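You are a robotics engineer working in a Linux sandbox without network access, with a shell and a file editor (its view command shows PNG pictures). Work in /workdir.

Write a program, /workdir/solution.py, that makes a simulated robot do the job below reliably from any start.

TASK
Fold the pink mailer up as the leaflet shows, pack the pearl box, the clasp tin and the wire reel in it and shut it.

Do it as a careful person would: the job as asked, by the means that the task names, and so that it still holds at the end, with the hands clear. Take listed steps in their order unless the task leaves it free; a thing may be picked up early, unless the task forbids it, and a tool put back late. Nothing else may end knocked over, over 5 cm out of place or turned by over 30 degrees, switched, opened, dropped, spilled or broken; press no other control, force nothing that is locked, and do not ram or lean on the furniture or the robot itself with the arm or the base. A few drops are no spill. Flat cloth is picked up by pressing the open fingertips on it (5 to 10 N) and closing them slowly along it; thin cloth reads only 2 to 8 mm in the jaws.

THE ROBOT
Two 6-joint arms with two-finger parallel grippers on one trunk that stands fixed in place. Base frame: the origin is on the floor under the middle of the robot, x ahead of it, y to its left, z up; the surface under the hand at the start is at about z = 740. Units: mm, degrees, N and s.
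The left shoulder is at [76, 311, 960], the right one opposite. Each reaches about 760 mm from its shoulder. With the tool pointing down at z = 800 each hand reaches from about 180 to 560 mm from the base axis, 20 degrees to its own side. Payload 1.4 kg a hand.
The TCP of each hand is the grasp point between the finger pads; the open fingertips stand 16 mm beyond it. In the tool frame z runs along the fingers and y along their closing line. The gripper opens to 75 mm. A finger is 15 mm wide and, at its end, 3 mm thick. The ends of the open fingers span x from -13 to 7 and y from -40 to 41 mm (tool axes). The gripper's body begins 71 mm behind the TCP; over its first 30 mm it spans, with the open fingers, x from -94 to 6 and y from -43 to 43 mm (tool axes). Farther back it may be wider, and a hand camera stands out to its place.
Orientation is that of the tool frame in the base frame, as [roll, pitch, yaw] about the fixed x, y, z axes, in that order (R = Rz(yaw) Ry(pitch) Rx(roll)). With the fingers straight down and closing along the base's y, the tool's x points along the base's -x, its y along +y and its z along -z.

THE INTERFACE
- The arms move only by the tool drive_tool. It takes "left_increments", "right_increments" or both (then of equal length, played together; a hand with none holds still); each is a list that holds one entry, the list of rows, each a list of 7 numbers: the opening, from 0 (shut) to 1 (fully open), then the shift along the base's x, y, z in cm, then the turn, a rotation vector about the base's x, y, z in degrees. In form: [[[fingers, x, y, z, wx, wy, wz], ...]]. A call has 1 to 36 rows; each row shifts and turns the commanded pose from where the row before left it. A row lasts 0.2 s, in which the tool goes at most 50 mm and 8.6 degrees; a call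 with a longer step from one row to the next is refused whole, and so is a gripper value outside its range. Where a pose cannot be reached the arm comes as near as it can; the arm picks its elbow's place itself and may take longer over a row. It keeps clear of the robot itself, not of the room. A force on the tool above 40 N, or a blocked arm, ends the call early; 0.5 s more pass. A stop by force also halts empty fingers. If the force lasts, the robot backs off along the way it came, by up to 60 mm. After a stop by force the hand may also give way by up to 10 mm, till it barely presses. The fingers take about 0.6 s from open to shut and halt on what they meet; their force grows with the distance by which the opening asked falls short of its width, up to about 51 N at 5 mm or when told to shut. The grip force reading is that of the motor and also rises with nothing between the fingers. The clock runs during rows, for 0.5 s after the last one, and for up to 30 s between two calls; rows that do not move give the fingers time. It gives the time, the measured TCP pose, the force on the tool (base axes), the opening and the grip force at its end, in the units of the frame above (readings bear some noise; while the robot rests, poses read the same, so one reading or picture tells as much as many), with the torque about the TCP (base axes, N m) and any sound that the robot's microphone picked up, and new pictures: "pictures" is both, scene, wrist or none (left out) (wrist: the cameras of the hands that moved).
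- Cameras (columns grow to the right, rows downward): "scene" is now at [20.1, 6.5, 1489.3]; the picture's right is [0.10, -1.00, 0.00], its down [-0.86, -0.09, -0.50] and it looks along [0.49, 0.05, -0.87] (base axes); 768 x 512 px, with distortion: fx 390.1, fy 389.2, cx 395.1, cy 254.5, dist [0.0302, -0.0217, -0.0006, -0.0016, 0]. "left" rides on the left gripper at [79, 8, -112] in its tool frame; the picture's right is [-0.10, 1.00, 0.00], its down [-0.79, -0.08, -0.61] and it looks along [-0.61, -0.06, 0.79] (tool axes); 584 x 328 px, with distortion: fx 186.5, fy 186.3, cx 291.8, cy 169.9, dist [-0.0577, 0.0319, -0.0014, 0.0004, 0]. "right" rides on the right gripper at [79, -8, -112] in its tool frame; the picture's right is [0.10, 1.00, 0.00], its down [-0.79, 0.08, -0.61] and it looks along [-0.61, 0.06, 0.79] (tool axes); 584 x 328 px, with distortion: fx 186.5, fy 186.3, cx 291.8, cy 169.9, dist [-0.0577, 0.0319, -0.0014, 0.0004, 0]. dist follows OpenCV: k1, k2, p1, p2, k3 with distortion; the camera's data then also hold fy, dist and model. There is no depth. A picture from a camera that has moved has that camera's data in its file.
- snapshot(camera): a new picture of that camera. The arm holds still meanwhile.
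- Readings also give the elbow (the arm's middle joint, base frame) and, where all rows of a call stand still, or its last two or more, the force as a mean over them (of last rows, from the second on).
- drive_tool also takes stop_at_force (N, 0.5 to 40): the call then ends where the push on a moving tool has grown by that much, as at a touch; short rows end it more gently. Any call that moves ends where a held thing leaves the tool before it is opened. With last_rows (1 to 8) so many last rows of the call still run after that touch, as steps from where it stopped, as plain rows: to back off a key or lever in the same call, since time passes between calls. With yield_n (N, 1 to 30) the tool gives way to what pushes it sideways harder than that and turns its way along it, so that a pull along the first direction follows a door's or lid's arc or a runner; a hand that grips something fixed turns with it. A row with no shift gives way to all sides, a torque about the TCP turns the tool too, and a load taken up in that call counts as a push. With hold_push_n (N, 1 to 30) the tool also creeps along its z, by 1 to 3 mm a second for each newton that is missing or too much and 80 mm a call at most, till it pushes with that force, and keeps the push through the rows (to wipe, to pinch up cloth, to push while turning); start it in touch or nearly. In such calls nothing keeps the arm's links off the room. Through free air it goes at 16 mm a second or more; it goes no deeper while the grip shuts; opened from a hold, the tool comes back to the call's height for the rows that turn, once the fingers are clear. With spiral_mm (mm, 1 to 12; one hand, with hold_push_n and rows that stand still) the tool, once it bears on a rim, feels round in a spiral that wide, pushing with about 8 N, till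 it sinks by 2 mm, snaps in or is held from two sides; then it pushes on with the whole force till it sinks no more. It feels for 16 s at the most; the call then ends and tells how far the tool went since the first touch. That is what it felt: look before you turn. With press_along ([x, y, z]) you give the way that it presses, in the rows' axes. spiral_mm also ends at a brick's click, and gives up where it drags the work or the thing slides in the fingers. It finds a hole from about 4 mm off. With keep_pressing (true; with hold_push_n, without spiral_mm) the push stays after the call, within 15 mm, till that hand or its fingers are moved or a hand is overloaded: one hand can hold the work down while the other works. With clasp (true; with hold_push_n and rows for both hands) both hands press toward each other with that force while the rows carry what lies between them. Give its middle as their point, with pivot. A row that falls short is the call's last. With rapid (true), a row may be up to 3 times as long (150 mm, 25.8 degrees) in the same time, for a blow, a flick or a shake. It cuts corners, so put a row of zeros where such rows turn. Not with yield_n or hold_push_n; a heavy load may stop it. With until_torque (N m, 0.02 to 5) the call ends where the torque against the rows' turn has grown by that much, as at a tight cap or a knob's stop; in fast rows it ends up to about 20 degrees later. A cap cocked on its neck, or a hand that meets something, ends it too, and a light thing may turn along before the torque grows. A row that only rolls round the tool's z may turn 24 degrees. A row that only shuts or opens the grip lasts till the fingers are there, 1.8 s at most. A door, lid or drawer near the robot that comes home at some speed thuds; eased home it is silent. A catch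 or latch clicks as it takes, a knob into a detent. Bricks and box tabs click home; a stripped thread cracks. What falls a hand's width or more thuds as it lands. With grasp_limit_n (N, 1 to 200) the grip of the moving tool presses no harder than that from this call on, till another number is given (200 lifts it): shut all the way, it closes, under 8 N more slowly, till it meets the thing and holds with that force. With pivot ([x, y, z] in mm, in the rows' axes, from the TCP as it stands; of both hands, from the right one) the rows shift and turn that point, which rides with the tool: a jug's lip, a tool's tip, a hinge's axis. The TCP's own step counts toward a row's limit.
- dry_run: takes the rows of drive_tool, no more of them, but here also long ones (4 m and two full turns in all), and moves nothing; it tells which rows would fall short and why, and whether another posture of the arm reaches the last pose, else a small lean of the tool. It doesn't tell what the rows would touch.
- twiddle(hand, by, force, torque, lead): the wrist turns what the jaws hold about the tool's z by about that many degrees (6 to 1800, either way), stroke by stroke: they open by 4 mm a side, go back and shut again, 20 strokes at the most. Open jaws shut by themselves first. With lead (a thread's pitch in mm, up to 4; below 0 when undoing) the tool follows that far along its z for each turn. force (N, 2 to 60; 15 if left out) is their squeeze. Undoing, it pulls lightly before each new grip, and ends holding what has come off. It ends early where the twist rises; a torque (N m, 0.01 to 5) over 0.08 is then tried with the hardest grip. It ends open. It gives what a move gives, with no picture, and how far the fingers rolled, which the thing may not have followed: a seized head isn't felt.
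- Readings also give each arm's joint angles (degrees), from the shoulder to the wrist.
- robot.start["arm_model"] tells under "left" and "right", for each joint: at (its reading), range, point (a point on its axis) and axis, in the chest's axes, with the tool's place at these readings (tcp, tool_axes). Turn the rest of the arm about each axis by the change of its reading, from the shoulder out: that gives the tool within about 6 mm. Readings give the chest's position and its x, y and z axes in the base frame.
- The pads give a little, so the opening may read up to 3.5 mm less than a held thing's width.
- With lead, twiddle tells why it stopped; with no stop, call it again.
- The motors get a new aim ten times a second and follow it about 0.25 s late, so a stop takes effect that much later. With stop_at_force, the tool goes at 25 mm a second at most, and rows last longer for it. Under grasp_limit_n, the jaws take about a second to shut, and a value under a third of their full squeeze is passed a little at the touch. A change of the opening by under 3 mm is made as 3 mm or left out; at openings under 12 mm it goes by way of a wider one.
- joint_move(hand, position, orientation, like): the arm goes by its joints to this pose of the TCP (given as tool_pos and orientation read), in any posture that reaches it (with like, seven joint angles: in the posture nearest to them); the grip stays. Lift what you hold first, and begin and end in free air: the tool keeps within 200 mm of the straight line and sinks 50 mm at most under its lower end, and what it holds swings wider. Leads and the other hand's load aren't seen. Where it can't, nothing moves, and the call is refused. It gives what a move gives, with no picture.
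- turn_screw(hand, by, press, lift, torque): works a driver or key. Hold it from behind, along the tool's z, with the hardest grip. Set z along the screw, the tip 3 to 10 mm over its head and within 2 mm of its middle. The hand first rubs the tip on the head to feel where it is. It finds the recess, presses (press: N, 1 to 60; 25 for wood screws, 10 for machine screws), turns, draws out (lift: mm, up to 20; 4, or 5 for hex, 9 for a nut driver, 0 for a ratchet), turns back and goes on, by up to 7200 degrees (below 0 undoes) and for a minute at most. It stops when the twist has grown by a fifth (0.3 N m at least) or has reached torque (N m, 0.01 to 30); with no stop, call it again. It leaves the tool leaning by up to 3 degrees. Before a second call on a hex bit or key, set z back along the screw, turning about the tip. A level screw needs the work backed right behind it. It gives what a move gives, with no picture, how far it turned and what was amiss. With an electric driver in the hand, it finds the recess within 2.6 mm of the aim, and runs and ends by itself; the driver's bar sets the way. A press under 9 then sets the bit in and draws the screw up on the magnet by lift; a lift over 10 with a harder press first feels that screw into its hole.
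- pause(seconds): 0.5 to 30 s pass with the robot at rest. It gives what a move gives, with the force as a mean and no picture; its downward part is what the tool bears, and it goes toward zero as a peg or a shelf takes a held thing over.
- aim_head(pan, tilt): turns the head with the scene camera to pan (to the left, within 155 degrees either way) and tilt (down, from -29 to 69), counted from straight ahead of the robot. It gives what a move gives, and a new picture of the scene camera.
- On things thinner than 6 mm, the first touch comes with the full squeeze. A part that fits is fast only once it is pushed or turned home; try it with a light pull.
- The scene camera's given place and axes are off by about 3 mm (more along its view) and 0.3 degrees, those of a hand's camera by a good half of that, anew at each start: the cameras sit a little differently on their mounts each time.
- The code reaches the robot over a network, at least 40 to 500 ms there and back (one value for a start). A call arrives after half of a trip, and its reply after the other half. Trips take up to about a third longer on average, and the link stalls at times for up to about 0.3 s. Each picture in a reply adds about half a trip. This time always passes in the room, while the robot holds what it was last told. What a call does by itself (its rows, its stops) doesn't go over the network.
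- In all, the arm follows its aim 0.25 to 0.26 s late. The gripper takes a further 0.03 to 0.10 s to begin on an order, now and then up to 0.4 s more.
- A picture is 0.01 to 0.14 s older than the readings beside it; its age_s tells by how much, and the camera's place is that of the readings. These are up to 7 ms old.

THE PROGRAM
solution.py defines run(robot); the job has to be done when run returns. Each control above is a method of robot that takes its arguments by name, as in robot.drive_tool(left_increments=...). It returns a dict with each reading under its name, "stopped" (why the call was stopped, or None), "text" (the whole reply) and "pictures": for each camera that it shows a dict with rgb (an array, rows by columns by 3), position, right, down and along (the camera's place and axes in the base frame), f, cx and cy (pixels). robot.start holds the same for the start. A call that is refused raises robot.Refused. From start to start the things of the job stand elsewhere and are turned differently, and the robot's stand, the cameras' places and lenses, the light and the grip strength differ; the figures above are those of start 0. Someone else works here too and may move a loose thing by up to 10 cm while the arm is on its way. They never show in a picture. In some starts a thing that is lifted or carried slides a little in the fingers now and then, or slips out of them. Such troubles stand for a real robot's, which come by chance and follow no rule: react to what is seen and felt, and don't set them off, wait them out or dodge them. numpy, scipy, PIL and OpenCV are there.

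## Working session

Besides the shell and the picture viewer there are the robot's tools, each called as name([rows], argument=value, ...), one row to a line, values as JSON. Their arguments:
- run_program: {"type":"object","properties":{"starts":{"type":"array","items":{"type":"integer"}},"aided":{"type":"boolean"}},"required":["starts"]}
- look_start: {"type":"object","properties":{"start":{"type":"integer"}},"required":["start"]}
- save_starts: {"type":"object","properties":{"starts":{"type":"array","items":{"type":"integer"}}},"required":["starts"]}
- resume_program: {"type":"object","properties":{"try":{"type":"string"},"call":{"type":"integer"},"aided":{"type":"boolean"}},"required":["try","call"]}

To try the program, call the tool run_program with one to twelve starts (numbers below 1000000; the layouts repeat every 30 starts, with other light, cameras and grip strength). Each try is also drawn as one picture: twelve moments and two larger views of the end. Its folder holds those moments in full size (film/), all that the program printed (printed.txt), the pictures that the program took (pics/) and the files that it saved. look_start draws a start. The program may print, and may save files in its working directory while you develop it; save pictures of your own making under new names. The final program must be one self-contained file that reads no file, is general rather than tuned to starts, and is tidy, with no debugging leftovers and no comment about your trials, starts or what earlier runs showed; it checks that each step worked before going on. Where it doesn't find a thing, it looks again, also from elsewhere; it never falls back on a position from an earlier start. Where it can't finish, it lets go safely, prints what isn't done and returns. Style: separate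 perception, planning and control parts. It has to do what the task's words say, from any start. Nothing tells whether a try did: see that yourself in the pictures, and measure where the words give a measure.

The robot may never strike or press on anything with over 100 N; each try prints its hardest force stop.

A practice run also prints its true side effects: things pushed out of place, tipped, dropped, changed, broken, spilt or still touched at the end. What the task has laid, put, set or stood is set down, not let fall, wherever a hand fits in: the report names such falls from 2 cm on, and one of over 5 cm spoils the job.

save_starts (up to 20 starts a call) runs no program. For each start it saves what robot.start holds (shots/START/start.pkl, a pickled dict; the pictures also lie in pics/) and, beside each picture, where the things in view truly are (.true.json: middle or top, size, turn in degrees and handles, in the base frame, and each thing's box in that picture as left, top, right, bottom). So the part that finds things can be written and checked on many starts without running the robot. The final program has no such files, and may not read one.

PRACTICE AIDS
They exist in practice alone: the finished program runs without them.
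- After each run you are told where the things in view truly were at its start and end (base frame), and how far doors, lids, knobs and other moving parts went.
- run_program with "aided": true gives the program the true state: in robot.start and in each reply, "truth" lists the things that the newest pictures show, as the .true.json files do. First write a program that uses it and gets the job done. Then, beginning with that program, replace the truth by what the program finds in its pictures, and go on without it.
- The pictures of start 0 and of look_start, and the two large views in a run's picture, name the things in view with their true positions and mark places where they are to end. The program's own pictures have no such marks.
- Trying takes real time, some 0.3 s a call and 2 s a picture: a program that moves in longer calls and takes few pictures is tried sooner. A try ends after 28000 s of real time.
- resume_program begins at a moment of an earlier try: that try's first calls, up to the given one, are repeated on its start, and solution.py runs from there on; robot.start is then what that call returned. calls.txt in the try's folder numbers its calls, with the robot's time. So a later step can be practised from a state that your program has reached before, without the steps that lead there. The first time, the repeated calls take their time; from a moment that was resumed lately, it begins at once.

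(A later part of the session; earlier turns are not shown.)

```bash
cd /workdir; sed -n 360,701p dev/steps.py; cat dev/e33.py
```

```text
    x.spy.pause(seconds=6); x.see(); x.show('held',h,LEFT)
    g=front_goal(80,rest=90)
    push(x,[front_goal(a,rest=88) for a in (135,120,105,90)]+[Goal(g.pose.shifted(-EY*15)),Goal(g.pose.shifted(vec(40,-25,60)))],speed=80); x.see(); x.show('off',h)
    park(x,RIGHT); let_go(x)
def ears(x,h,top=150,trace=True,ends=('back','front')):
    press_on(x,OTHER[h],holder(OTHER[h],-58,-9,14,62,12),[(-10,-30,110),(0,-5,50)]); s=SIGN[h]
    for end in ends:
        w=x.spy.ang[end+' wall']; e=END_SIGN[end]
        g=ear_step(h,end,0,wall=w,extra=22); out=Goal(g.pose.shifted(vec(s*50,0,25)))
        x.travel(**{h:out}); x.move(**{h:g}); x.m.settle(h,tolerance=2)
        for seq in ((0,20,45),(70,90),(110,130),(140,top)):
            push(x,[ear_step(h,end,b,wall=w) for b in seq],speed=60)
            if trace: x.see(); x.show(f'{end} {seq[-1]}',h)
        x.m.settle(h); x.spy.pause(seconds=4); x.see(); x.show('held',h)
        g=ear_step(h,end,70,90,wall=w)
        push(x,[ear_step(h,end,b,90,wall=w) for b in (130,110,90)]+[g,Goal(g.pose.shifted(vec(s*70,-20,50)))],speed=80); x.see(); x.show('off',h)
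    park(x,h); let_go(x)
def front_goal(a,rest=15,X0=28,r=50):
    W='front wall'; P=Mailer(None).folded({W:a}).placements()[W]; M=wall_moment(a,rest); T=(20,70,110,150)
    R=slant(RIGHT,np.interp(a,T,(30,40,50,50)),np.interp(a,T,(73,62,42,32)),np.interp(a,T,(-60,-65,-75,-75)))
    if a<65:
        p=P.apply(vec(X0,-119.5,-1.5))+R[:,2]*14-EY*5.5; p[2]=max(p[2],7); F=EY*M/(63*sin(a)); c=(0,0,-14)
    else:
        p=P.apply(vec(X0,-56.5-r,-5)); F=P.R[:,2]*M/r; c=(0,0,0)
    return G(p,R,0,F-EX*0.25*F[1],c)
def front_goal(a,rest=15,X0=28,r=50,S=(75,64,-20),E=(50,32,-75)):
    W='front wall'; P=Mailer(None).folded({W:a}).placements()[W]; M=wall_moment(a,rest)
    R=slant(RIGHT,*(vec(*S)+(vec(*E)-S)*np.clip((a-45)/105,0,1)))
    if a<65:
        p=P.apply(vec(X0,-119.5,-1.5))+R[:,2]*14-EY*5.5; p[2]=max(p[2],7); F=EY*M/(63*sin(a)); c=(0,0,-14)
    else:
        p=P.apply(vec(X0,-56.5-r,-5)); F=P.R[:,2]*M/r; c=(0,0,0)
    return G(p,R,0,F-EX*0.25*F[1],c)
def front_wall(x,top=152,trace=True):
    h=RIGHT; press_on(x,LEFT,holder(LEFT,-78,25,77,51,-25),[(-40,-25,110),(-5,-5,50)]); fg=lambda a,**k: front_goal(a,X0=-28,**k)
    g=fg(15); s=Goal(g.pose.shifted(-EY*16))
    x.travel(right=Goal(s.pose.shifted(EZ*70))); x.move(right=s); x.m.settle(h,tolerance=2)
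    for seq in ((20,30,45),(60,75,90),(105,120,135),(143,top)):
        push(x,[fg(a) for a in seq],speed=60)
        if trace: x.see(); x.show(f'{seq[-1]}',h)
    x.m.settle(h); x.spy.pause(seconds=6); x.see(); x.show('held',h,LEFT)
    g=fg(80,rest=90)
    push(x,[fg(a,rest=88) for a in (135,120,105,90)]+[Goal(g.pose.shifted(-EY*15)),Goal(g.pose.shifted(vec(40,-25,60)))],speed=80); x.see(); x.show('off',h)
    park(x,RIGHT); let_go(x)
def push(x,goals,share=0.8,**kw):
    h,g,_=x.held
    def brace(p):
        side=p.force*vec(1,1,0); down=max(0,-p.force[2]); n=np.linalg.norm(side)
        return replace(g,force=g.force*max(0.65,1-down/30)-share*side*max(0,n-0.35*down)/max(n,1e-6))
    x.move(**{OTHER[h]:goals,h:[brace(p) for p in goals]},**kw)
def ear_step(h,end,b,rest=0,wall=86,extra=0,E=None):
    a,c=np.array(E or EAR[end]); T=(0,45,90,120,152)
    g=ear_goal(h,end,b,slant(h,*(a+(c-a)*np.clip(b/152,0,1))),rest,r=43,z=np.interp(b,T,(10,15,24,17,10)),wall=wall,extra=extra)
    if not rest: g.force=g.force+EZ*np.interp(b,T,(0,0.4,0,-1.2,-1.8))
    return g
EAR={'back':((88,36,60),(12,42,10)),'front':((35,42,-15),(88,46,5))}
def ears(x,h,top=152,trace=True,ends=('back','front')):
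    press_on(x,OTHER[h],holder(OTHER[h],-58,-9,14,62,12),[(-10,-30,110),(0,-5,50)]); s=SIGN[h]
    for end in ends:
        w=x.spy.ang[end+' wall']; e=END_SIGN[end]
        g=ear_step(h,end,-32,wall=w); out=Goal(g.pose.shifted(vec(s*50,0,60)))
        x.travel(**{h:out}); x.move(**{h:[Goal(g.pose.shifted(vec(s*25,0,8))),g]}); x.m.settle(h,tolerance=2)
        for seq in ((0,20,45),(70,90),(110,130),(140,top)):
            push(x,[ear_step(h,end,b,wall=w) for b in seq],speed=60)
            if trace: x.see(); x.show(f'{end} {seq[-1]}',h)
        x.m.settle(h,ignore=EZ); x.spy.pause(seconds=4); x.see(); x.show('held',h)
        g=ear_step(h,end,70,90,wall=w)
        push(x,[ear_step(h,end,b,90,wall=w) for b in (130,110,90)]+[g,Goal(g.pose.shifted(vec(s*70,-20,50)))],speed=80); x.see(); x.show('off',h)
    park(x,h); let_go(x)
def hem_angles(h,a,t): return {h+' outer wall':a,h+' wall top':max(0,(t-18*max(0,1-t/70))/2),h+' inner wall':t-max(0,(t-18*max(0,1-t/70))/2)}
def hem_goal(h,a,t,rho,gap,el,lean,F,Y0=-8,az=90):
    s=SIGN[h]; P=Mailer(None).folded(hem_angles(h,a,t)).placements()[h+' inner wall']
    R=turn(EX*lean)@slant(h,az,el,90); up=R[:,1]*np.sign(R[:,1]@vec(-s*sin(el),0,cos(el)))
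    p=P.apply(vec(s*(168.1+rho),Y0,-1.5-3*max(0,1-(a+t-el-40)/50)*0))
    return G(p-up*gap/2,R,gap,(s*F[0],0,F[1]))
HEM=[(8,22,40,0,30,0,(0,0.4)),(30,35,40,0,28,0,(-0.5,0.2)),(52,52,38,0,24,4,(-1,0)),(56,55,36,25,22,6,(-1,0)),(60,57,34,50,20,8,(-1.2,-0.3)),(72,62,30,50,22,12,(-1.8,-0.8)),(88,70,32,50,42,24,(-2,-1.5)),
     (90,100,38,49,66,30,(-2.2,-1.8)),(90,130,40,40,83,30,(-2.6,-1.7)),(90,150,38,28,88,30,(-3,-1.3)),(90,168,36,17,90,30,(-2,-0.5)),(90,180,35,10,90,30,(0,0))]
def side(x,h,trace=True):
    press_on(x,OTHER[h],holder(OTHER[h],-58,-9,14,62,12),[(-10,-30,110),(0,-5,50)]); s=SIGN[h]; R=slant(h,80,30,90)
    x.travel(**{h:G((s*255,-8,70),R)}); x.move(**{h:G((s*245,-8,8),R)}); x.m.settle(h)
    x.move(**{h:G((s*214,-8,8),R)},speed=40,keep_trim=True); x.see(); x.show('under',h)
    for w in HEM:
        push(x,[hem_goal(h,*w,az=np.interp(w[4],(30,70),(78,90)))],speed=50,grasp_limit_n=20)
        if trace: x.see(); x.show(str(w[:2]),h)
    x.m.set_gap({h:0},limit=20); x.see(); x.show('pinch',h)
    g=x.goal(h); x.m.set_gap({h:30}); x.see(); x.show('open',h)
    x.move(**{h:Goal(g.pose.shifted(-g.pose.R[:,2]*70),30)}); park(x,h); let_go(x)
HEM=[(8,24,45,0,30,0,(0,0.4)),(30,37,45,0,28,0,(-0.5,0.2)),(50,44,45,0,24,4,(-0.8,0)),(55,48,45,30,22,6,(-0.8,0)),(60,54,45,60,20,8,(-1,-0.3)),(70,75,45,60,32,18,(-1.2,-1)),
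     (78,100,45,54,60,30,(-1.2,-1.5)),(85,125,43,44,81,30,(-1.5,-1.7)),(89,150,40,29,89,30,(-2,-1.5)),(90,168,36,17,90,30,(-1.5,-0.8)),(90,180,35,10,90,30,(0,0))]
def nudge_goal(h,end,a):
    P=Mailer(None).folded({end+' wall':a}).placements()[end+' wall']
    R=slant(h,*{'back':(96,30,62),'front':(50,48,-10)}[end])
    return Goal(Pose(P.apply(vec(SIGN[h]*78,END_SIGN[end]*(56.5+38),-5)),R),0,P.R[:,2]*(0.9 if a>85 else 0))
def nudge(x,h):
    s=SIGN[h]
    for end in ('back','front'):
        g=nudge_goal(h,end,50); out=Goal(g.pose.shifted(vec(s*75,0,35) if end=='back' else vec(s*20,-10,60)))
        x.travel(**{h:out}); x.move(**{h:g}); x.m.settle(h,tolerance=2)
        push(x,[nudge_goal(h,end,a) for a in (70,93)],speed=40); x.m.settle(h); x.see(); x.show('nudge',h)
        push(x,[nudge_goal(h,end,65),out]+([Goal(out.pose.shifted(vec(s*30,-60,40)))] if end=='back' else []))
def side(x,h,trace=True,fix=True):
    press_on(x,OTHER[h],holder(OTHER[h],-58,-9,14,62,12),[(-10,-30,110),(0,-5,50)]); s=SIGN[h]; R=slant(h,78,30,90)
    if fix: nudge(x,h)
    x.travel(**{h:G((s*255,-8,70),R)}); x.move(**{h:G((s*245,-8,8),R)}); x.m.settle(h)
    x.move(**{h:G((s*217,-8,8),R)},speed=40,keep_trim=True)
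    for k,w in enumerate(HEM):
        push(x,[hem_goal(h,*w,az=np.interp(w[4],(30,70),(78,90)))],speed=50,grasp_limit_n=20)
        if trace and k>1 and k!=3: x.see(); x.show(str(w[:2]),h)
    x.m.set_gap({h:0},limit=20); x.see(); x.show('pinch',h)
    g=x.goal(h); x.m.set_gap({h:30})
    x.move(**{h:Goal(g.pose.shifted(-g.pose.R[:,2]*70),30)}); park(x,h); let_go(x)
def nudge_goal(h,end,a,O=None):
    P=Mailer(None).folded({end+' wall':a}).placements()[end+' wall']
    R=slant(h,*(O or {'back':(84,36,0),'front':(35,48,-10)}[end])); X,r={'back':(112,125),'front':(70,45)}[end]
    return Goal(Pose(P.apply(vec(SIGN[h]*X,END_SIGN[end]*(56.5+r),-5)),R),0,P.R[:,2]*(40/r if a>85 else 0))
def nudge(x,h):
    s=SIGN[h]
    for end in ('back','front'):
        g=nudge_goal(h,end,52); out=Goal(g.pose.shifted(vec(s*70,-15,25) if end=='back' else vec(s*20,-10,60)))
        x.travel(**{h:out}); x.move(**{h:g}); x.m.settle(h,tolerance=2)
        push(x,[nudge_goal(h,end,a) for a in (70,94)],speed=50); x.m.settle(h); x.see(); x.show('nudge',h)
        g=nudge_goal(h,end,80); push(x,[g,Goal(g.pose.shifted(vec(s*90,0,20) if end=='back' else vec(s*20,-10,60)))]+([Goal(g.pose.shifted(vec(s*120,-90,20)))] if end=='back' else []))
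HEM=[(8,24,45,0,30,0,(0,0.4)),(30,37,45,0,28,0,(-0.5,0.2)),(50,44,45,0,24,4,(-0.8,0)),(55,48,45,30,22,6,(-0.8,0)),(60,54,45,60,20,8,(-1,-0.3)),(70,75,45,60,32,18,(-1.2,-1)),
     (78,100,47,56,60,30,(-1.2,-1.5)),(85,125,50,50,81,30,(-1.5,-2)),(89,150,50,36,89,30,(-2,-2.5))]
def side(x,h,trace=True,fix=True):
    press_on(x,OTHER[h],holder(OTHER[h],-58,-9,14,62,12),[(-10,-30,110),(0,-5,50)]); s=SIGN[h]; R=slant(h,78,30,90)
    if fix: nudge(x,h)
    x.travel(**{h:G((s*255,-8,70),R)}); x.move(**{h:G((s*245,-8,8),R)}); x.m.settle(h)
    x.move(**{h:G((s*217,-8,8),R)},speed=40,keep_trim=True)
    for k,w in enumerate(HEM):
        push(x,[hem_goal(h,*w,az=np.interp(w[4],(30,70),(78,90)))],speed=50)
        if trace and k>5: x.see(); x.show(str(w[:2]),h)
def wing_point(h,b,r=40,along=62,lift=5,bw=87,lid=0):
    P=Mailer(None).folded({'back wall':bw,'lid':lid,h+' lid wing':b}).placements()[h+' lid wing']
    return P.apply(vec(SIGN[h]*(87+r),119.5+along,lift)),P.R[:,2]
def flatten(x,h):
    R=slant(h,35,40,0); g=lambda b: G(wing_point(h,b)[0],R)
    x.travel(**{h:Goal(g(45).pose.shifted(-R[:,2]*50))}); x.move(**{h:[g(45),g(15),g(-18)]},speed=60); x.m.settle(h,tolerance=2); x.see(); x.show('flat',h)
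    x.move(**{h:[g(20),Goal(g(20).pose.shifted(-R[:,2]*70))]})
def side(x,h,trace=True,fix=True):
    press_on(x,OTHER[h],holder(OTHER[h],-58,-9,14,62,12),[(-10,-30,110),(0,-5,50)]); s=SIGN[h]; R=slant(h,78,30,90)
    if fix: nudge(x,h)
    else: flatten(x,h)
    x.travel(**{h:G((s*255,-8,70),R)}); x.move(**{h:G((s*245,-8,8),R)}); x.m.settle(h)
    x.move(**{h:G((s*217,-8,8),R)},speed=40,keep_trim=True)
    push(x,[hem_goal(h,*w,az=np.interp(w[4],(30,70),(78,90))) for w in HEM]+[hem_goal(h,90,166,48,22,90,30,(-1,-2))],speed=50); x.see(); x.show('166',h)
    g=hem_goal(h,90,180,45,10,90,30,(0,0)); push(x,[replace(g,gap=20)],speed=50)
    x.m.set_gap({h:0},limit=200); x.see(); x.show('pinch',h)
    x.m.set_gap({h:30}); x.move(**{h:Goal(g.pose.shifted(-g.pose.R[:,2]*70),30)})
    R=slant(h,40,70,0)
    x.move(**{h:[G((s*94,-5,85),R),G((s*94,-5,71),R)]}); x.m.settle(h,tolerance=2)
    x.move(**{h:[G((s*94,-5,66),R),Goal(Pose(vec(s*94,-5,66),R),0,pressing(R,14,0.1))]},speed=50,keep_trim=True)
    x.move(**{h:[G((s*94,-5,68),R),G((s*94,-5,110),R)]}); x.see(); x.show('off',h)
    park(x,h); let_go(x)
TRAY={'back wall':88,'front wall':88,**{f'{h} {n}':v for h in SIDES for n,v in (('back ear',90),('front ear',90),('outer wall',90),('wall top',81),('inner wall',98))}}
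def lid_angles(lid,wing=88,tuck=0): return {**TRAY,'lid':lid,'tuck':tuck,'left lid wing':wing,'right lid wing':wing}
def wing_goal(h,b,lid,phi=58,d=22,a=66,gap=0,back=0,down=0):
    s=SIGN[h]; P=Mailer(None).folded(lid_angles(lid,b)).placements()[h+' lid wing']
    T=P@Pose(vec(s*(87+d),119.5+a,0),tool_axes(-vec(s*cos(phi),sin(phi),0),vec(s*sin(phi),-cos(phi),0)))
    return Goal(T.shifted(-T.R[:,2]*back),gap,-EZ*down)
def seat(x,h):
    s=SIGN[h]; g=x.goal(h); x.move(**{h:Goal(g.pose.shifted(-g.pose.R[:,2]*70),30)})
    R=slant(h,40,70,0)
    x.move(**{h:[G((s*94,-5,85),R),G((s*94,-5,71),R)]}); x.m.settle(h,tolerance=2)
    x.move(**{h:[G((s*94,-5,66),R),Goal(Pose(vec(s*94,-5,66),R),0,pressing(R,14,0.1))]},speed=50,keep_trim=True)
    x.move(**{h:[G((s*94,-5,68),R),G((s*94,-5,110),R)]}); x.see(); x.show('off',h)
def wings(x,lid0=0,trace=True,top=92,low=47):
    def both(b,lid,**k): return {h:wing_goal(h,b,lid,56,30,74,**k) for h in SIDES}
    def path(L): return {h:[p[h] for p in L] for h in SIDES}
    x.travel(**both(0,lid0,gap=36,back=70)); x.move(**both(0,lid0,gap=36)); x.m.settle(*SIDES)
    x.m.set_gap({h:0 for h in SIDES},limit=200); x.see(); x.show('grip',*SIDES)
    x.move(**path([both(b,0,down=1) for b in np.linspace(0,top,7)[1:]]),speed=70); x.m.settle(*SIDES,tolerance=1.5); x.see(); x.show('in',*SIDES)
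    for seq in ((10,20),(30,40,low)):
        x.move(**path([both(90,a,down=2) for a in seq]),speed=50); x.see(); x.show(f'lid {seq[-1]}',*SIDES)
    x.spy.pause(seconds=3)
    x.move(**both(88,low,gap=14),rest=2); x.see(); x.show('open',*SIDES)
    x.move(**both(86,low,gap=14,back=45),speed=60); x.see(); x.show('out',*SIDES)
def backstop(X0=5,az=92,el=40,press=10):
    R=slant(LEFT,az,el,90); return Goal(Pose(vec(X0,67,4),R),0,pressing(R,press,0.2))
def tuck_goal(lid,t,r=48,X0=-5,load=1,S=(100,50,10),E=(50,42,-10),lift=4.5,low=0):
    P=Mailer(None).folded(lid_angles(lid,88,t)).placements()['tuck']; n,u=P.R[:,2],P.R[:,1]
    R=slant(RIGHT,*(vec(*S)+(vec(*E)-S)*np.clip((lid+t-60)/110,0,1)))
    N=4.3*(t-0.6*max(0,t-12))/r; Ml=4.5*max(0,lid-max(24,0.6*(lid-12)))+2*max(0,lid-24)
    T=np.clip((Ml-N*(r+109.5*cos(t)))/(109.5*max(sin(t),0.2)),-0.7*N,0.7*N)
    return Goal(Pose(P.apply(vec(X0,229+r,-lift)),R),0,load*(N*n+T*u))
TUCK=[(24,0),(40,5),(55,14),(59,30),(56,60),(51,90),(51,113),(60,115),(68,114)]
def backstop(X0=-22,az=95,el=34,press=9):
    R=slant(LEFT,az,el,90); return Goal(Pose(vec(X0,67,5),R),0,pressing(R,press,0.2))
def tuck(x,trace=True,r=40,X0=-22):
    g=backstop(); tg=lambda a,t,**k: tuck_goal(a,t,r,X0,**k)
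    x.travel(left=G((-190,-40,170),slant(LEFT,50,45,30))); 
    x.travel(left=Goal(g.pose.shifted(vec(-110,30,70)))); x.move(left=[Goal(g.pose.shifted(vec(0,20,12))),Goal(g.pose.shifted(EZ*5))]); x.m.settle(LEFT,tolerance=2)
    x.move(left=[Goal(g.pose.shifted(-EZ*2)),g],speed=80,keep_trim=True)
    x.travel(right=G((190,-40,190),slant(RIGHT,60,45,0))); s=tg(10,0,load=0)
    x.travel(right=Goal(s.pose.shifted(vec(170,10,30)))); x.move(right=s); x.m.settle(RIGHT,tolerance=2); x.see(); x.show('ready',LEFT,RIGHT)
    for a,t in TUCK[1:]:
        x.move(right=tg(a,t),speed=40); x.see(); x.show(f'{a} {t}',RIGHT)
    x.m.settle(RIGHT); x.see(); x.show('settled',LEFT,RIGHT)
def backstop(X0=-12,az=96,el=34,press=9):
    R=slant(LEFT,az,el,89); return Goal(Pose(vec(X0,67,5),R),0,pressing(R,press,0.2))
def tuck(x,trace=True,r=42,X0=-10):
    g=backstop(); tg=lambda a,t,**k: tuck_goal(a,t,r,X0,S=(102,35,0),**k)
    x.move(**{h:Goal(x.goal(h).pose.shifted(vec(SIGN[h]*130,0,30))) for h in SIDES})
    s=tg(12,0,load=0)
    x.travel(left=Goal(g.pose.shifted(vec(-170,25,90))),right=Goal(s.pose.shifted(vec(170,10,10)))); x.see(); x.show('gate')
    x.move(left=[Goal(g.pose.shifted(vec(0,15,10))),Goal(g.pose.shifted(EZ*5))],right=s); x.m.settle(LEFT,RIGHT,tolerance=2)
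    x.move(left=[Goal(g.pose.shifted(-EZ*2)),g],speed=80,keep_trim=True)
    x.see(); x.show('ready',LEFT,RIGHT)
    for a,t in TUCK[1:]:
        x.move(right=tg(a,t),speed=40); x.see(); x.show(f'{a} {t}',RIGHT)
    x.m.settle(RIGHT); x.see(); x.show('settled',LEFT,RIGHT)
def tuck_grip(lid,t,phi=60,X0=62,r=36,gap=0,back=0,flip=1,F=(0,0,0)):
    P=Mailer(None).folded(lid_angles(lid,88,t)).placements()['tuck']
    T=P@Pose(vec(X0,229+r,0),tool_axes(-vec(sin(phi),cos(phi),0),flip*vec(-cos(phi),sin(phi),0)))
    return Goal(T.shifted(-T.R[:,2]*back),gap,vec(*F))
def stop_goal(X0=0,az=98,el=30,roll=80,F=0,z=52,off=0):
    return Goal(Pose(vec(X0,64+off,z),slant(LEFT,az,el,roll)),0,-EY*F)
def lid_goal(lid,a=26,X0=-15,O=(98,42,20),N=0,steep=25,lift=4.5):
    P=Mailer(None).folded(lid_angles(lid)).placements()['lid']; n,u=P.R[:,2],P.R[:,1]
    return Goal(Pose(P.apply(vec(X0,119.5+a,-lift)),slant(LEFT,*O)),0,N*(n-u*np.tan(np.radians(steep))))
def tuck(x,trace=True,r=45,XR=-15,XL=-28,path=None):
    lg=lambda a,N,**k: lid_goal(a,26,XL,(105,28,20),N,**k); tg=lambda a,t,**k: tuck_goal(a,t,r,XR,S=(100,35,0),**k)
    x.travel(**{h:G((SIGN[h]*210,-20,150),slant(h,45,40,0)) for h in SIDES})
    s=lg(24,0,lift=16); x.travel(left=Goal(s.pose.shifted(vec(-120,0,25))))
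    x.move(left=s); x.m.settle(LEFT); x.see(); x.show('ready',LEFT)
    for a,N in ((24,1),(32,2),(42,3.5),(52,5)):
        x.move(left=lg(a,N),speed=30,keep_trim=True); x.see(); x.show(f'lid {a}',LEFT)
    a0=x.spy.ang['lid']; s=tg(a0-10,0,load=0)
    x.travel(right=Goal(s.pose.shifted(vec(130,0,30)))); x.move(right=s); x.m.settle(RIGHT,tolerance=2)
    for a,t in path or [(58,8),(63,22),(64,40),(61,60),(56,80),(53,100),(53,114),(61,116)]:
        x.move(right=tg(a,t),left=lg(a,3.5),speed=40,keep_trim=True); x.see(); x.show(f'{a} {t}',LEFT,RIGHT)
def curl_goal(lid,t,phi=70,X0=62,r=38,gap=0,back=0,load=0):
    P=Mailer(None).folded(lid_angles(lid,0,t)).placements(); L=P['lid']
    T=P['tuck']@Pose(vec(X0,229+r,0),tool_axes(-vec(sin(phi),cos(phi),0),vec(-cos(phi),sin(phi),0)))
    M=4.3*(t-0.6*max(0,t-12))-4.5*(lid+0.6*max(0,-lid-12))
    return Goal(T.shifted(-T.R[:,2]*back),gap,-load*L.R[:,2]*M/109.5,T.inverse().apply(L.apply(vec(10,229,0))))
def curl(x,lid0=0,top=138,lean=-33,trace=True,rest=8):
    h=RIGHT
    x.travel(right=G((230,-20,170),slant(h,60,35,0)))
    x.travel(right=curl_goal(lid0,0,gap=36,back=55)); x.move(right=curl_goal(lid0,0,gap=36)); x.m.settle(h)
    x.m.set_gap({h:0},limit=200); x.see(); x.show('grip',h)
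    for seq in ((0.15,0.3),(0.45,0.6),(0.75,0.9,1)):
        push(x,[curl_goal(lean*s,top*s,load=1) for s in seq],speed=70)
        if trace: x.see(); x.show(f'{seq[-1]}',h)
    x.m.settle(h,tolerance=2); x.spy.pause(seconds=3); x.see(); x.show('held',h,LEFT); print(x.m[h].q)
    push(x,[curl_goal(lean*s,top*s) for s in (0.8,0.62)],speed=80); x.see(); x.show('back',h)
    push(x,[curl_goal(lean*s+4*(1-s),max(rest,top*s)) for s in (0.4,0.2,0)],speed=80); x.see(); x.show('straight',h)
    x.move(right=[curl_goal(4,rest,gap=30),curl_goal(4,rest,gap=30,back=55)],speed=50); x.see(); x.show('off',h)
def wall_grip(h,Y=-15,z=42,el=55,gap=0,back=0,press=0):
    R=slant(h,0,el,0); return Goal(Pose(vec(SIGN[h]*94.5,Y,z)-R[:,2]*back,R),gap,-EZ*press)
def take_wall(x,h,press=5):
    x.travel(**{h:wall_grip(h,gap=36,back=65)}); x.move(**{h:wall_grip(h,gap=36)}); x.m.settle(h)
    x.m.set_gap({h:0},limit=20); g=wall_grip(h,press=press); x.move(**{h:g},keep_trim=True); x.held=(h,g,[]); x.show('wall',h)
def leave_wall(x,h):
    x.move(**{h:[wall_grip(h),wall_grip(h,gap=36)]},rest=2); x.move(**{h:wall_grip(h,gap=36,back=70)})
def bend_goal(lid,t,phi=60,X0=62,r=38,gap=0,back=0,load=0,flip=1):
    P=Mailer(None).folded(lid_angles(lid,85,t)).placements(); L=P['lid']
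    T=P['tuck']@Pose(vec(X0,229+r,0),tool_axes(-vec(sin(phi),cos(phi),0),flip*vec(-cos(phi),sin(phi),0)))
    M=4.3*(t-0.5*max(0,t-20))+35*(t>0)-4.5*(lid-24)
    return Goal(T.shifted(-T.R[:,2]*back),gap,-load*L.R[:,2]*M/109.5,T.inverse().apply(L.apply(vec(10,229,0))))
def top_holder(h,Y=-5,O=(60,60,0),press=14):
    R=slant(h,*O); return Goal(Pose(vec(SIGN[h]*95,Y,66),R),0,pressing(R,press,0.1))
def tuck_goal(lid,t,r=39,X0=0,load=1,S=(40,70,0),E=(20,35,0),lift=5,rest=36,mu=0.6):
    P=Mailer(None).folded(lid_angles(lid,85,t)).placements()['tuck']; n,u=P.R[:,2],P.R[:,1]
    R=slant(RIGHT,*(vec(*S)+(vec(*E)-S)*np.clip((lid+t-66)/100,0,1)))
    N=(35+4.3*(t-max(rest,0.5*t-4)))/r; Ml=4.5*(lid-max(16,0.5*lid-6))+70
    T=np.clip((Ml-N*(r+109.5*cos(t)))/(109.5*max(sin(t),0.2)),-mu*N,mu*N)
    return Goal(Pose(P.apply(vec(X0,229+r,-lift)),R),0,load*(N*n+T*u))
TUCK=[(24,42),(36,54),(44,72),(48,92),(50,111),(59,112),(67,109)]
def bend(x,top=72,L1=16,X0=40):
    h=RIGHT; L0=x.spy.ang['lid']; bg=lambda L,t,**k: bend_goal(L,t,10,X0,30,flip=-1,**k)
    x.travel(right=bg(L0,0,gap=40,back=50)); x.move(right=bg(L0,0,gap=40)); x.m.settle(h,tolerance=2)
    x.m.set_gap({h:0},limit=200); x.see(); x.show('grip',h)
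    push(x,[bg(L0+(L1-L0)*min(1,2*s),top*s,load=1) for s in (0.25,0.5,0.75,1)],speed=70); x.spy.pause(seconds=3); x.see(); x.show('bent',h)
    push(x,[bg(26,45),bg(26,42,gap=30),bg(26,42,gap=30,back=45)],speed=70); x.see(); x.show('off',h)
def tuck(x):
    h=RIGHT; tg=lambda L,t,**k: tuck_goal(L,t,S=(22,72,0),E=(10,36,-80),**k); a=x.spy.ang
    s=tg(a['lid'],a['tuck'],load=0,lift=25)
    x.move(right=Goal(x.goal(h).pose.shifted(EZ*60))); x.travel(right=s); x.m.settle(h,tolerance=2); x.move(right=tg(a['lid'],a['tuck'],load=0),speed=40,keep_trim=True); x.see(); x.show('ready',h)
    for L,t in TUCK[1:]:
        push(x,[tg(L,t)],speed=40,keep_trim=True); x.see(); x.show(f'{L} {t}',h)
    x.m.settle(h); x.see(); x.show('settled',LEFT,RIGHT)
def bend(x,top=58,L1=31,X0=40,low=66):
    h=RIGHT; L0=x.spy.ang['lid']; bg=lambda L,t,**k: bend_goal(L,t,10,X0,30,flip=-1,**k)
    x.travel(right=bg(L0+3,0,gap=40,back=50)); x.move(right=bg(L0+3,0,gap=40)); x.m.settle(h,tolerance=2)
    x.m.set_gap({h:0},limit=200); x.see(); x.show('grip',h)
    push(x,[bg(L,0,load=1.5) for L in np.linspace(L0,low,4)[1:]],speed=70); x.spy.pause(seconds=2); x.see(); x.show('low',h)
    push(x,[bg(low+(L1-low)*s,top*s,load=1) for s in (0.25,0.5,0.75,1)],speed=70); x.spy.pause(seconds=3); x.see(); x.show('bent',h)
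    push(x,[bg(36,36),bg(36,33,gap=30),bg(36,33,gap=30,back=45)],speed=70); x.see(); x.show('off',h)
def tuck_goal(lid,t,r=39,X0=0,load=1,S=(40,70,0),E=(20,35,0),lift=5,rest=25,mu=0.7):
    P=Mailer(None).folded(lid_angles(lid,85,t)).placements()['tuck']; n,u=P.R[:,2],P.R[:,1]
    R=slant(RIGHT,*(vec(*S)+(vec(*E)-S)*np.clip((lid+t-66)/100,0,1)))
    N=(35+4.3*(t-max(rest,0.5*t-4)))/r; Ml=4.5*(lid-26)+120
    T=np.clip((Ml-N*(r+109.5*cos(t)))/(109.5*max(sin(t),0.2)),-mu*N,mu*N)
    return Goal(Pose(P.apply(vec(X0,229+r,-lift)),R),0,load*(N*n+T*u))
TUCK=[(34,33),(46,48),(50,70),(50,92),(51,110),(59,111),(67,109)]
def wing_push(h,b,lid,O=(80,38,0),d=35,a=70,load=1,lift=4.5,drag=0):
    s=SIGN[h]; P=Mailer(None).folded(lid_angles(lid,b,76)).placements(); W=P[h+' lid wing']
    p=W.apply(vec(s*(87+d),119.5+a,-lift)); N=(20+2.65*(b-max(32,0.5*b)))/d*(b>40)
    arm=(p-P['lid'].apply(vec(0,119.5,0)))*vec(0,1,1)
    return Goal(Pose(p,slant(h,*O)),0,load*(N*W.R[:,2]+drag/2*np.cross(EX,arm)/(arm@arm)))
def lid_push(L,t,a=55,X0=-35,O=(80,50,0),lift=4.5,load=1,r=43):
    P=Mailer(None).folded(lid_angles(L,88,t)).placements()['lid']
    Ml=4.5*(L-max(22,0.5*L-6))+120-tuck_force(t,r)*(r+109.5*cos(t))
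    return Goal(Pose(P.apply(vec(X0,119.5+a,-lift)),slant(LEFT,*O)),0,load*P.R[:,2]*max(Ml,40)/a)
def tuck_force(t,r): return max(0,35+4.3*(t-68))/r
def tuck_push(L,t,r=43,X0=15,S=(40,60,0),E=(20,35,-60),lift=5,load=1):
    P=Mailer(None).folded(lid_angles(L,88,t)).placements()['tuck']
    R=slant(RIGHT,*(vec(*S)+(vec(*E)-S)*np.clip((L+t-105)/65,0,1)))
    return Goal(Pose(P.apply(vec(X0,229+r,-lift)),R),0,load*tuck_force(t,r)*P.R[:,2])
SHUT=[(32,76),(41,88),(49,102),(54,112),(62,112),(68,110)]
def uncurl(x,lean=-33,top=138):
    h=RIGHT
    push(x,[curl_goal(lean*0.8,top*0.8),curl_goal(-14,84),curl_goal(5,74),curl_goal(24,68)],speed=80); x.spy.pause(seconds=1.5); x.see(); x.show('fwd',h)
    x.move(right=[curl_goal(6,74),curl_goal(6,74,gap=30),curl_goal(6,74,gap=30,back=55)],speed=60); x.see(); x.show('off',h)
def crease_wings(x,top=70):
    def both(b,lid,**k): return {h:wing_goal(h,b,lid,52,33,74,**k) for h in SIDES}
    def path(L): return {h:[p[h] for p in L] for h in SIDES}
    L=x.spy.ang['lid']+x.spy.ang['back wall']-88
    x.travel(**both(0,L,gap=36,back=50)); x.move(**both(0,L,gap=36)); x.m.settle(*SIDES)
    x.m.set_gap({h:0 for h in SIDES},limit=200); x.see(); x.show('grip',*SIDES)
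    x.move(**path([both(b,2,down=1) for b in np.linspace(0,top,5)[1:]]),speed=70); x.m.settle(*SIDES,tolerance=1.5); x.spy.pause(seconds=3); x.see(); x.show('in',*SIDES)
    x.move(**path([both(42,2),both(42,2,gap=24),both(42,2,gap=24,back=50)]),speed=70); x.see(); x.show('out',*SIDES)
def push_wings(x,low=56,O=(85,32,100)):
    def both(b,lid,**k): return {h:wing_push(h,b,lid,O,**k) for h in SIDES}
    def path(L): return {h:[p[h] for p in L] for h in SIDES}
    a=x.spy.ang; L=a['lid']+a['back wall']-88; s={h:wing_push(h,a[h+' lid wing'],L,O,load=0,lift=18) for h in SIDES}
    x.travel(**{h:Goal(s[h].pose.shifted(vec(SIGN[h]*45,-15,10))) for h in SIDES}); x.move(**s); x.m.settle(*SIDES,tolerance=2); x.see(); x.show('ready',*SIDES)
    x.move(**path([both(b,2) for b in (42,60,78,96)]),speed=50); x.m.settle(*SIDES,tolerance=1.5); x.see(); x.show('in',*SIDES)
    for seq in ((12,24),(35,45,low)):
        x.move(**path([both(96,L,drag=35+4.5*(L-max(0,0.5*L-6))) for L in seq]),speed=50); x.see(); x.show(f'lid {seq[-1]}',*SIDES)
    x.spy.pause(seconds=3)
    x.move(**path([both(92,40,drag=40),both(88,34,load=0),both(88,34,load=0,lift=50)]),speed=50); x.see(); x.show('off',*SIDES)
def shut(x):
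    a=x.spy.ang; L,t=a['lid']+a['back wall']-88,a['tuck']
    lp=lambda L,t,**k: lid_push(L,t,X0=-5,O=(90,56,70),**k); tp=lambda L,t,**k: tuck_push(L,t,X0=18,S=(60,70,-50),E=(15,42,-85),**k)
    x.travel(**{h:G((SIGN[h]*170,0,190),slant(h,70,50,30 if h==LEFT else -30)) for h in SIDES})
    x.travel(left=Goal(lp(L,t,load=0,lift=25).pose.shifted(vec(-60,0,30))),right=Goal(tp(L,t,load=0,lift=30).pose.shifted(vec(40,0,10))))
    x.move(left=lp(L,t,load=0,lift=14),right=tp(L,t,load=0,lift=14)); x.m.settle(*SIDES,tolerance=2); x.see(); x.show('ready',*SIDES)
    for L,t in SHUT:
        x.move(left=lp(L,t),right=tp(L,t),speed=40,keep_trim=True); x.see(); x.show(f'{L} {t}',*SIDES)
    x.m.settle(*SIDES); x.see(); x.show('settled',*SIDES)
def run(robot):
    x=X(robot,8,STATE)
    try:
        x.see(); uncurl(x); leave_wall(x,LEFT); x.held=None; x.sync(); x.ckpt('curled')
        x.travel(**{h:G((SIGN[h]*210,0,170),slant(h,70,45,0)) for h in SIDES})
        crease_wings(x); x.sync(); x.ckpt('creased'); push_wings(x); x.sync(); x.ckpt('wings'); shut(x); x.ckpt('in')
    finally: x.spy.save()
```

View /workdir/pics/leaf.png

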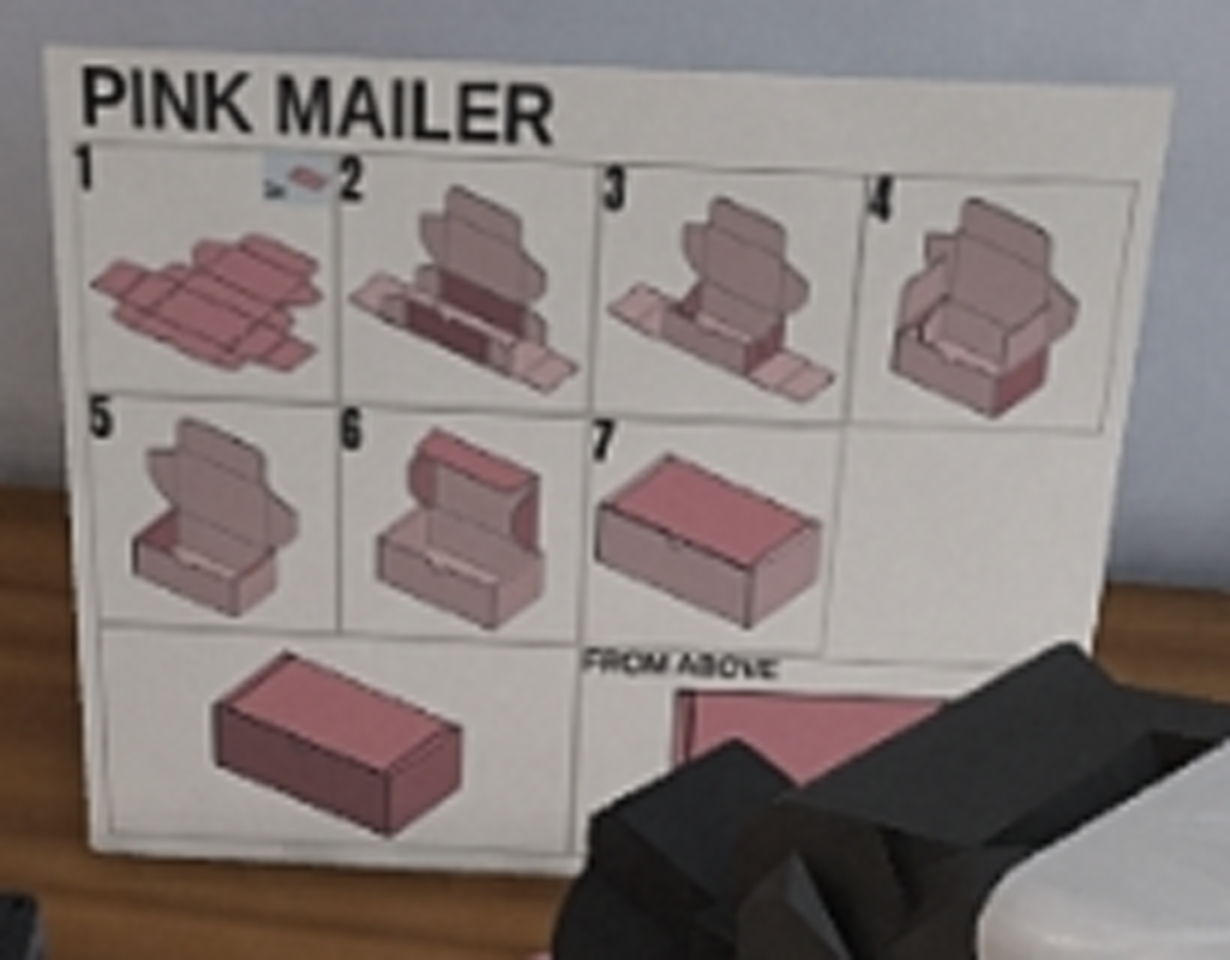

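```bash
cd /workdir; ls runs/069_start8 runs/069_start8/pics | head -60; cat dev/mont.py; cut -c1-220 runs/069_start8/printed.txt | head -60
```

```text
runs/069_start8:
calls.txt
film
film.png
log.pkl
pics
printed.txt
solution.py

runs/069_start8/pics:
429_scene.json
429_scene.png
430_scene.json
430_scene.png
433_scene.json
433_scene.png
435_scene.json
435_scene.png
438_scene.json
438_scene.png
449_scene.json
449_scene.png
455_scene.json
455_scene.png
457_scene.json
457_scene.png
458_scene.json
458_scene.png
463_scene.json
463_scene.png
468_scene.json
468_scene.png
470_scene.json
470_scene.png
472_scene.json
472_scene.png
475_scene.json
475_scene.png
476_scene.json
476_scene.png
483_scene.json
483_scene.png
485_scene.json
485_scene.png
487_scene.json
487_scene.png
489_scene.json
489_scene.png
491_scene.json
491_scene.png
493_scene.json
493_scene.png
495_scene.json
495_scene.png
497_scene.json
497_scene.png
import sys,glob,cv2,numpy as np
# usage: mont.py run pattern-list cols scale [gamma]
run=glob.glob(f'/workdir/runs/{sys.argv[1]}_*')[0]
fs=[]
for pat in sys.argv[2].split(','): fs+=sorted(glob.glob(f'{run}/pics/{pat}.png'))
cols=int(sys.argv[3]); sc=float(sys.argv[4]); ims=[]
for f in fs:
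    im=cv2.imread(f)
    if 'scene' in f: im=cv2.resize(im[150:355,210:575],(584,328),interpolation=cv2.INTER_CUBIC)
    im=cv2.resize(im,None,fx=sc,fy=sc,interpolation=cv2.INTER_CUBIC if sc>1 else cv2.INTER_AREA)
    im=(255*(im/255.)**0.75).astype(np.uint8)
    cv2.putText(im,f.split('/')[-1][:-4],(3,14),0,0.5,(0,255,0),1); ims.append(im)
while len(ims)%cols: ims.append(ims[0]*0)
cv2.imwrite('/workdir/pics/t.png',np.vstack([np.hstack(ims[i:i+cols]) for i in range(0,len(ims),cols)]))
   MARGIN right [ 62.  -20.3 166. ] [  7.8  45.1 132.9 -92.9  25.1  94.2]
370 fwd: r [ 62.5  -4.4 176.2] e[ 0.5 15.9 10.2] r[-2.4  0.5 -1.6] F[-0.4 -3.5 -8.1] g2.2 
      436 -6 -89 1 BW91 FW89 LBE90? LFE90? LIW99 LOW90 LWT81 lid4 RBE90? RFE90? RIW99 RLW-2 ROW90? RWT81 tuck80
372 off: r [113.7  -4.1 183.5] e[ 0.1  0.4 -2. ] r[-0.6  0.4  0.2] F[ 0.6 -0.8  1.3] g30.1 
      436 -6 -88 0 BW91 FW89 LBE90? LFE90? LIW99 LOW90 LWT81 lid-4 RBE90? RFE90? RIW99? ROW90 RWT81 tuck80
CKPT curled 375
   MARGIN right [150.8  65.6 177.7] [ 13.8  54.   38.4  87.2  52.2 -86.3]
   ! 380 right hand out of reach, approached as far as the arm can: row 2 (row 2: joint 4 at its end (1 is at the shoulder); short by 6.0 mm and 0.0 degrees)
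386 grip: l [-119.9   62.6  136.6] e[ 0.1 -0.6 -1.7] r[0.2 0.  0.1] F[-0.3 -0.4  0.6] g2.0 r [119.   63.7 141.2] e[-1.   0.5  2.9] r[ 0.3  0.3 -0.1] F[-0.1  2.1  0. ] g2.0 
      416 20 -77 0 BW91 FW89? LBE90? LFE90? LIW98 LOW90 LWT81 lid-4 RBE90? RFE90? RIW99 ROW90 RWT81 tuck65
392 in: l [-98.1  28.  137.2] e[ 0.2  0.3 -1.3] r[-0.1  0.1  0.4] F[-1.7 -0.4 -0.2] g2.0 r [ 97.8  27.9 140.1] e[-0.5  0.2  1.7] r[-0.1  0.3 -0.5] F[-0.2  2.6 -4.3] g2.0 
      412 19 -78 4 BW90 FW89? LBE90? LFE90? LIW98 LLW70 LOW90 LWT81 lid2 RBE90? RFE90? RIW99 RLW71 ROW90 RWT81 tuck65
394 out: l [-133.9   15.7  178.7] e[ 0.5 -0.3  0.8] r[0.2 0.  0. ] F[-2.3 -2.2  0.5] g24.0 r [129.8   4.4 183.8] e[ -4.6 -11.6   5.9] r[-2.   2.   0.2] F[ 1.8 -4.3 -0.1] g24.0 
      414 18 -78 0 BW90 FW89? LBE90? LFE90? LIW98 LLW38 LOW90 LWT81 lid-2 RBE90? RFE90? RIW99 RLW40 ROW90 RWT81 tuck65
CKPT creased 395
400 ready: l [-125.1   52.3  134.4] e[ 0.5 -0.2 -0.2] r[-0.2  0.2 -0.2] F[ 0.4  0.5 -0.5] g0.0 r [125.4  51.2 133.2] e[-0.1 -0.6 -1.4] r[-0.3  0.2 -0. ] F[0.  0.7 1. ] g0.0 
      414 18 -78 0 BW90 FW89? LBE90? LFE90? LIW98 LLW38 LOW90 LWT81 lid-2 RBE90? RFE90? RIW99 RLW40 ROW90 RWT81 tuck65
405 in: l [-88.1  22.7 133. ] e[-0.3 -0.7 -1.5] r[-0.3  0.3  0.3] F[-0.7  1.8  0.2] g0.0 r [ 88.5  24.3 135.6] e[0.7 0.9 1.2] r[ 0.1 -0.1 -0.1] F[-0.6 -0.9  0.6] g0.0 
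      370 12 -79 0 BW90 FW89? LBE90? LFE90? LIW98 LLW38 LOW90 LWT81 RBE90? RFE90? RIW99 RLW40 ROW90 RWT81 tuck65
407 lid 24: l [-81.7  -1.5 119.4] e[ 6.1 -1.3  3.3] r[ 0.3 -0.8 -1.2] F[ 0.8  0.3 -0.4] g0.0 r [ 81.1  -4.2 115.7] e[-6.8 -3.9 -0.5] r[-1.2  2.1  0.5] F[0.7 2.6 0.5] g0.0 
      350 11 -78 0 BW91 FW89? LBE90? LFE90? LIW98 LLW38 LOW90 LWT81 RBE90? RFE90? RIW99 RLW40 ROW90 RWT81 tuck65
409 lid 56: l [-81.5 -20.7  80. ] e[ 6.3 -2.   2.9] r[ 0.5 -0.8 -1.3] F[-0.1 -0.3  2.3] g0.0 r [ 80.1 -22.7  78.6] e[-7.7 -4.1  1.5] r[-1.2  2.1  0.6] F[-0.6 -1.7  0.1] g0.0 
      331 10 -77 0 BW91 FW89? LBE90? LFE90? LIW98 LLW38 LOW90 LWT81 RBE90? RFE90? RIW99 RLW40 ROW90 RWT81 tuck65
412 off: l [-135.3   -7.9  105.4] e[ 2.9 -1.3 -0.9] r[-0.5  0.1 -0.5] F[ 1.  -2.5  1.9] g0.0 r [139.5  -6.7 104.3] e[ 1.3 -0.1 -1.9] r[-0.6  0.5 -0.6] F[ 0.7  1.7 -0.6] g0.0 
      330 10 -77 0 BW91 FW89? LBE90? LFE90? LIW98 LLW38 LOW90 LWT81 RBE90? RFE90? RIW99 RLW40 ROW90 RWT81 tuck65
CKPT wings 413
420 ready: l [ -4.9  72.4 118.4] e[ 0.1 -0.2 -1.1] r[ 0.5 -0.   0.2] F[-0.6 -0.8  0.9] g0.0 r [ 17.8  26.2 204.9] e[-0.2  1.   0.3] r[0.2 0.  0. ] F[-0.  -0.6 -0.2] g0.0 
      330 10 -77 0 BW91 FW90 LBE90? LFE90? LIW98 LLW38 LOW90 LWT81 RBE90? RFE90? RIW99 RLW40 ROW90? RWT81 tuck65
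422 32 76: l [ -6.3  32.1 112.8] e[-1.3 -3.  -1.5] r[-0.4 -0.  -0.1] F[-1.9 -3.2 -1.1] g0.0 r [ 19.  -34.8 154.7] e[1.  4.  2.4] r[1.  0.1 0. ] F[ 0.2 -2.1 -1.2] g0.0 
      312 6 -76 0 BW91 FW90 LBE90? LFE90? LIW98 LLW38 LOW90 LWT81 lid12 RBE90? RFE90? RIW99 RLW40 ROW90? RWT81 tuck99
424 41 88: l [ -5.6  27.7 110. ] e[-0.6  0.1 -0. ] r[ 0.4 -0.1 -0. ] F[ 0.1 -1.7 -1. ] g0.0 r [ 20.6 -41.8 130.7] e[2.6 5.8 3. ] r[ 1.5  0.3 -0.2] F[ 1.5 -1.6  0. ] g0.0 
      291 0 -71 0 BW91 FW90 LBE90? LFE90? LIW98 LLW38 LOW90? LWT81 lid2 RBE90? RFE90? RIW99 RLW39 ROW90 RWT81 tuck81
426 49 102: l [-12.6   9.1  99.4] e[ -7.6 -12.5  -5.8] r[-2.1  1.6 -0.3] F[-0.5 -2.1 -0.8] g0.0 r [ 21.3 -39.3 111. ] e[3.3 8.5 6.1] r[ 1.7  0.6 -0.7] F[ 0.   0.  -1.4] g0.0 
      283 -2 -70 0 BW91 FW90 LBE90? LFE90? LIW98 LLW38 LOW90? LWT81 lid2 RBE90? RFE90? RIW99 RLW39 ROW90 RWT81 tuck80
428 54 112: l [-20.2  -4.5  89.9] e[-15.2 -22.6 -12. ] r[-3.8  3.1 -0.5] F[-0.6 -2.1 -0.8] g0.0 r [ 19.3 -33.4 105.4] e[ 1.3 10.8 13.5] r[ 2.7  1.4 -1.2] F[-1.   1.7 -2.1] g0.0 
      271 -6 -68 0 BW91 FW90 LBE90? LFE90? LIW98 LLW38 LOW90? LWT81 lid2 RBE90? RFE90? RIW99 RLW39 ROW90 RWT81 tuck79
430 62 112: l [-22.5  -8.   84.1] e[-17.5 -21.3 -11.8] r[-3.8  3.8 -0.4] F[-0.6 -0.7 -1. ] g0.0 r [ 17.4 -32.1  94.1] e[-0.6 15.  16.8] r[ 3.6  2.3 -1.4] F[ 0.3 -0.4 -2.7] g0.0 
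      267 -7 -68 0 BW91 FW90 LBE90? LFE90? LIW98 LLW38 LOW90? LWT81 lid2 RBE90? RFE90? RIW99 RLW39 ROW90 RWT81 tuck79
432 68 110: l [-24.3  -8.6  78.1] e[-19.3 -18.9 -12.9] r[-3.5  4.2 -0.5] F[-0.9 -0.2  0.7] g0.0 r [ 15.6 -35.   84. ] e[-2.4 14.3 17.6] r[ 3.5  2.2 -1.1] F[-1.3  0.  -2.5] g0.0 
      266 -8 -68 0 BW91 FW90 LBE90? LFE90? LIW98 LLW38 LOW90? LWT81 lid2 RBE90? RFE90? RIW99 RLW39 ROW90 RWT81 tuck79
   ! 433 right hand out of reach, approached as far as the arm can: row 2 (row 2: the arm would meet the robot's body; short by 10.0 mm and 2.0 degrees)
434 settled: l [-7.7  6.8 85.8] e[0. 0. 0.] r[0. 0. 0.] F[ 0.  -0.8  0.8] g0.0 r [ 16.7 -41.2  78.2] e[0. 0. 0.] r[0. 0. 0.] F[-0.6 -0.5 -0.3] g0.0 
      266 -8 -68 0 BW91 FW90 LBE90? LFE90? LIW98 LLW38 LOW90? LWT81 lid2 RBE90? RFE90? RIW99 RLW39 ROW90 RWT81 tuck79
CKPT in 434
```

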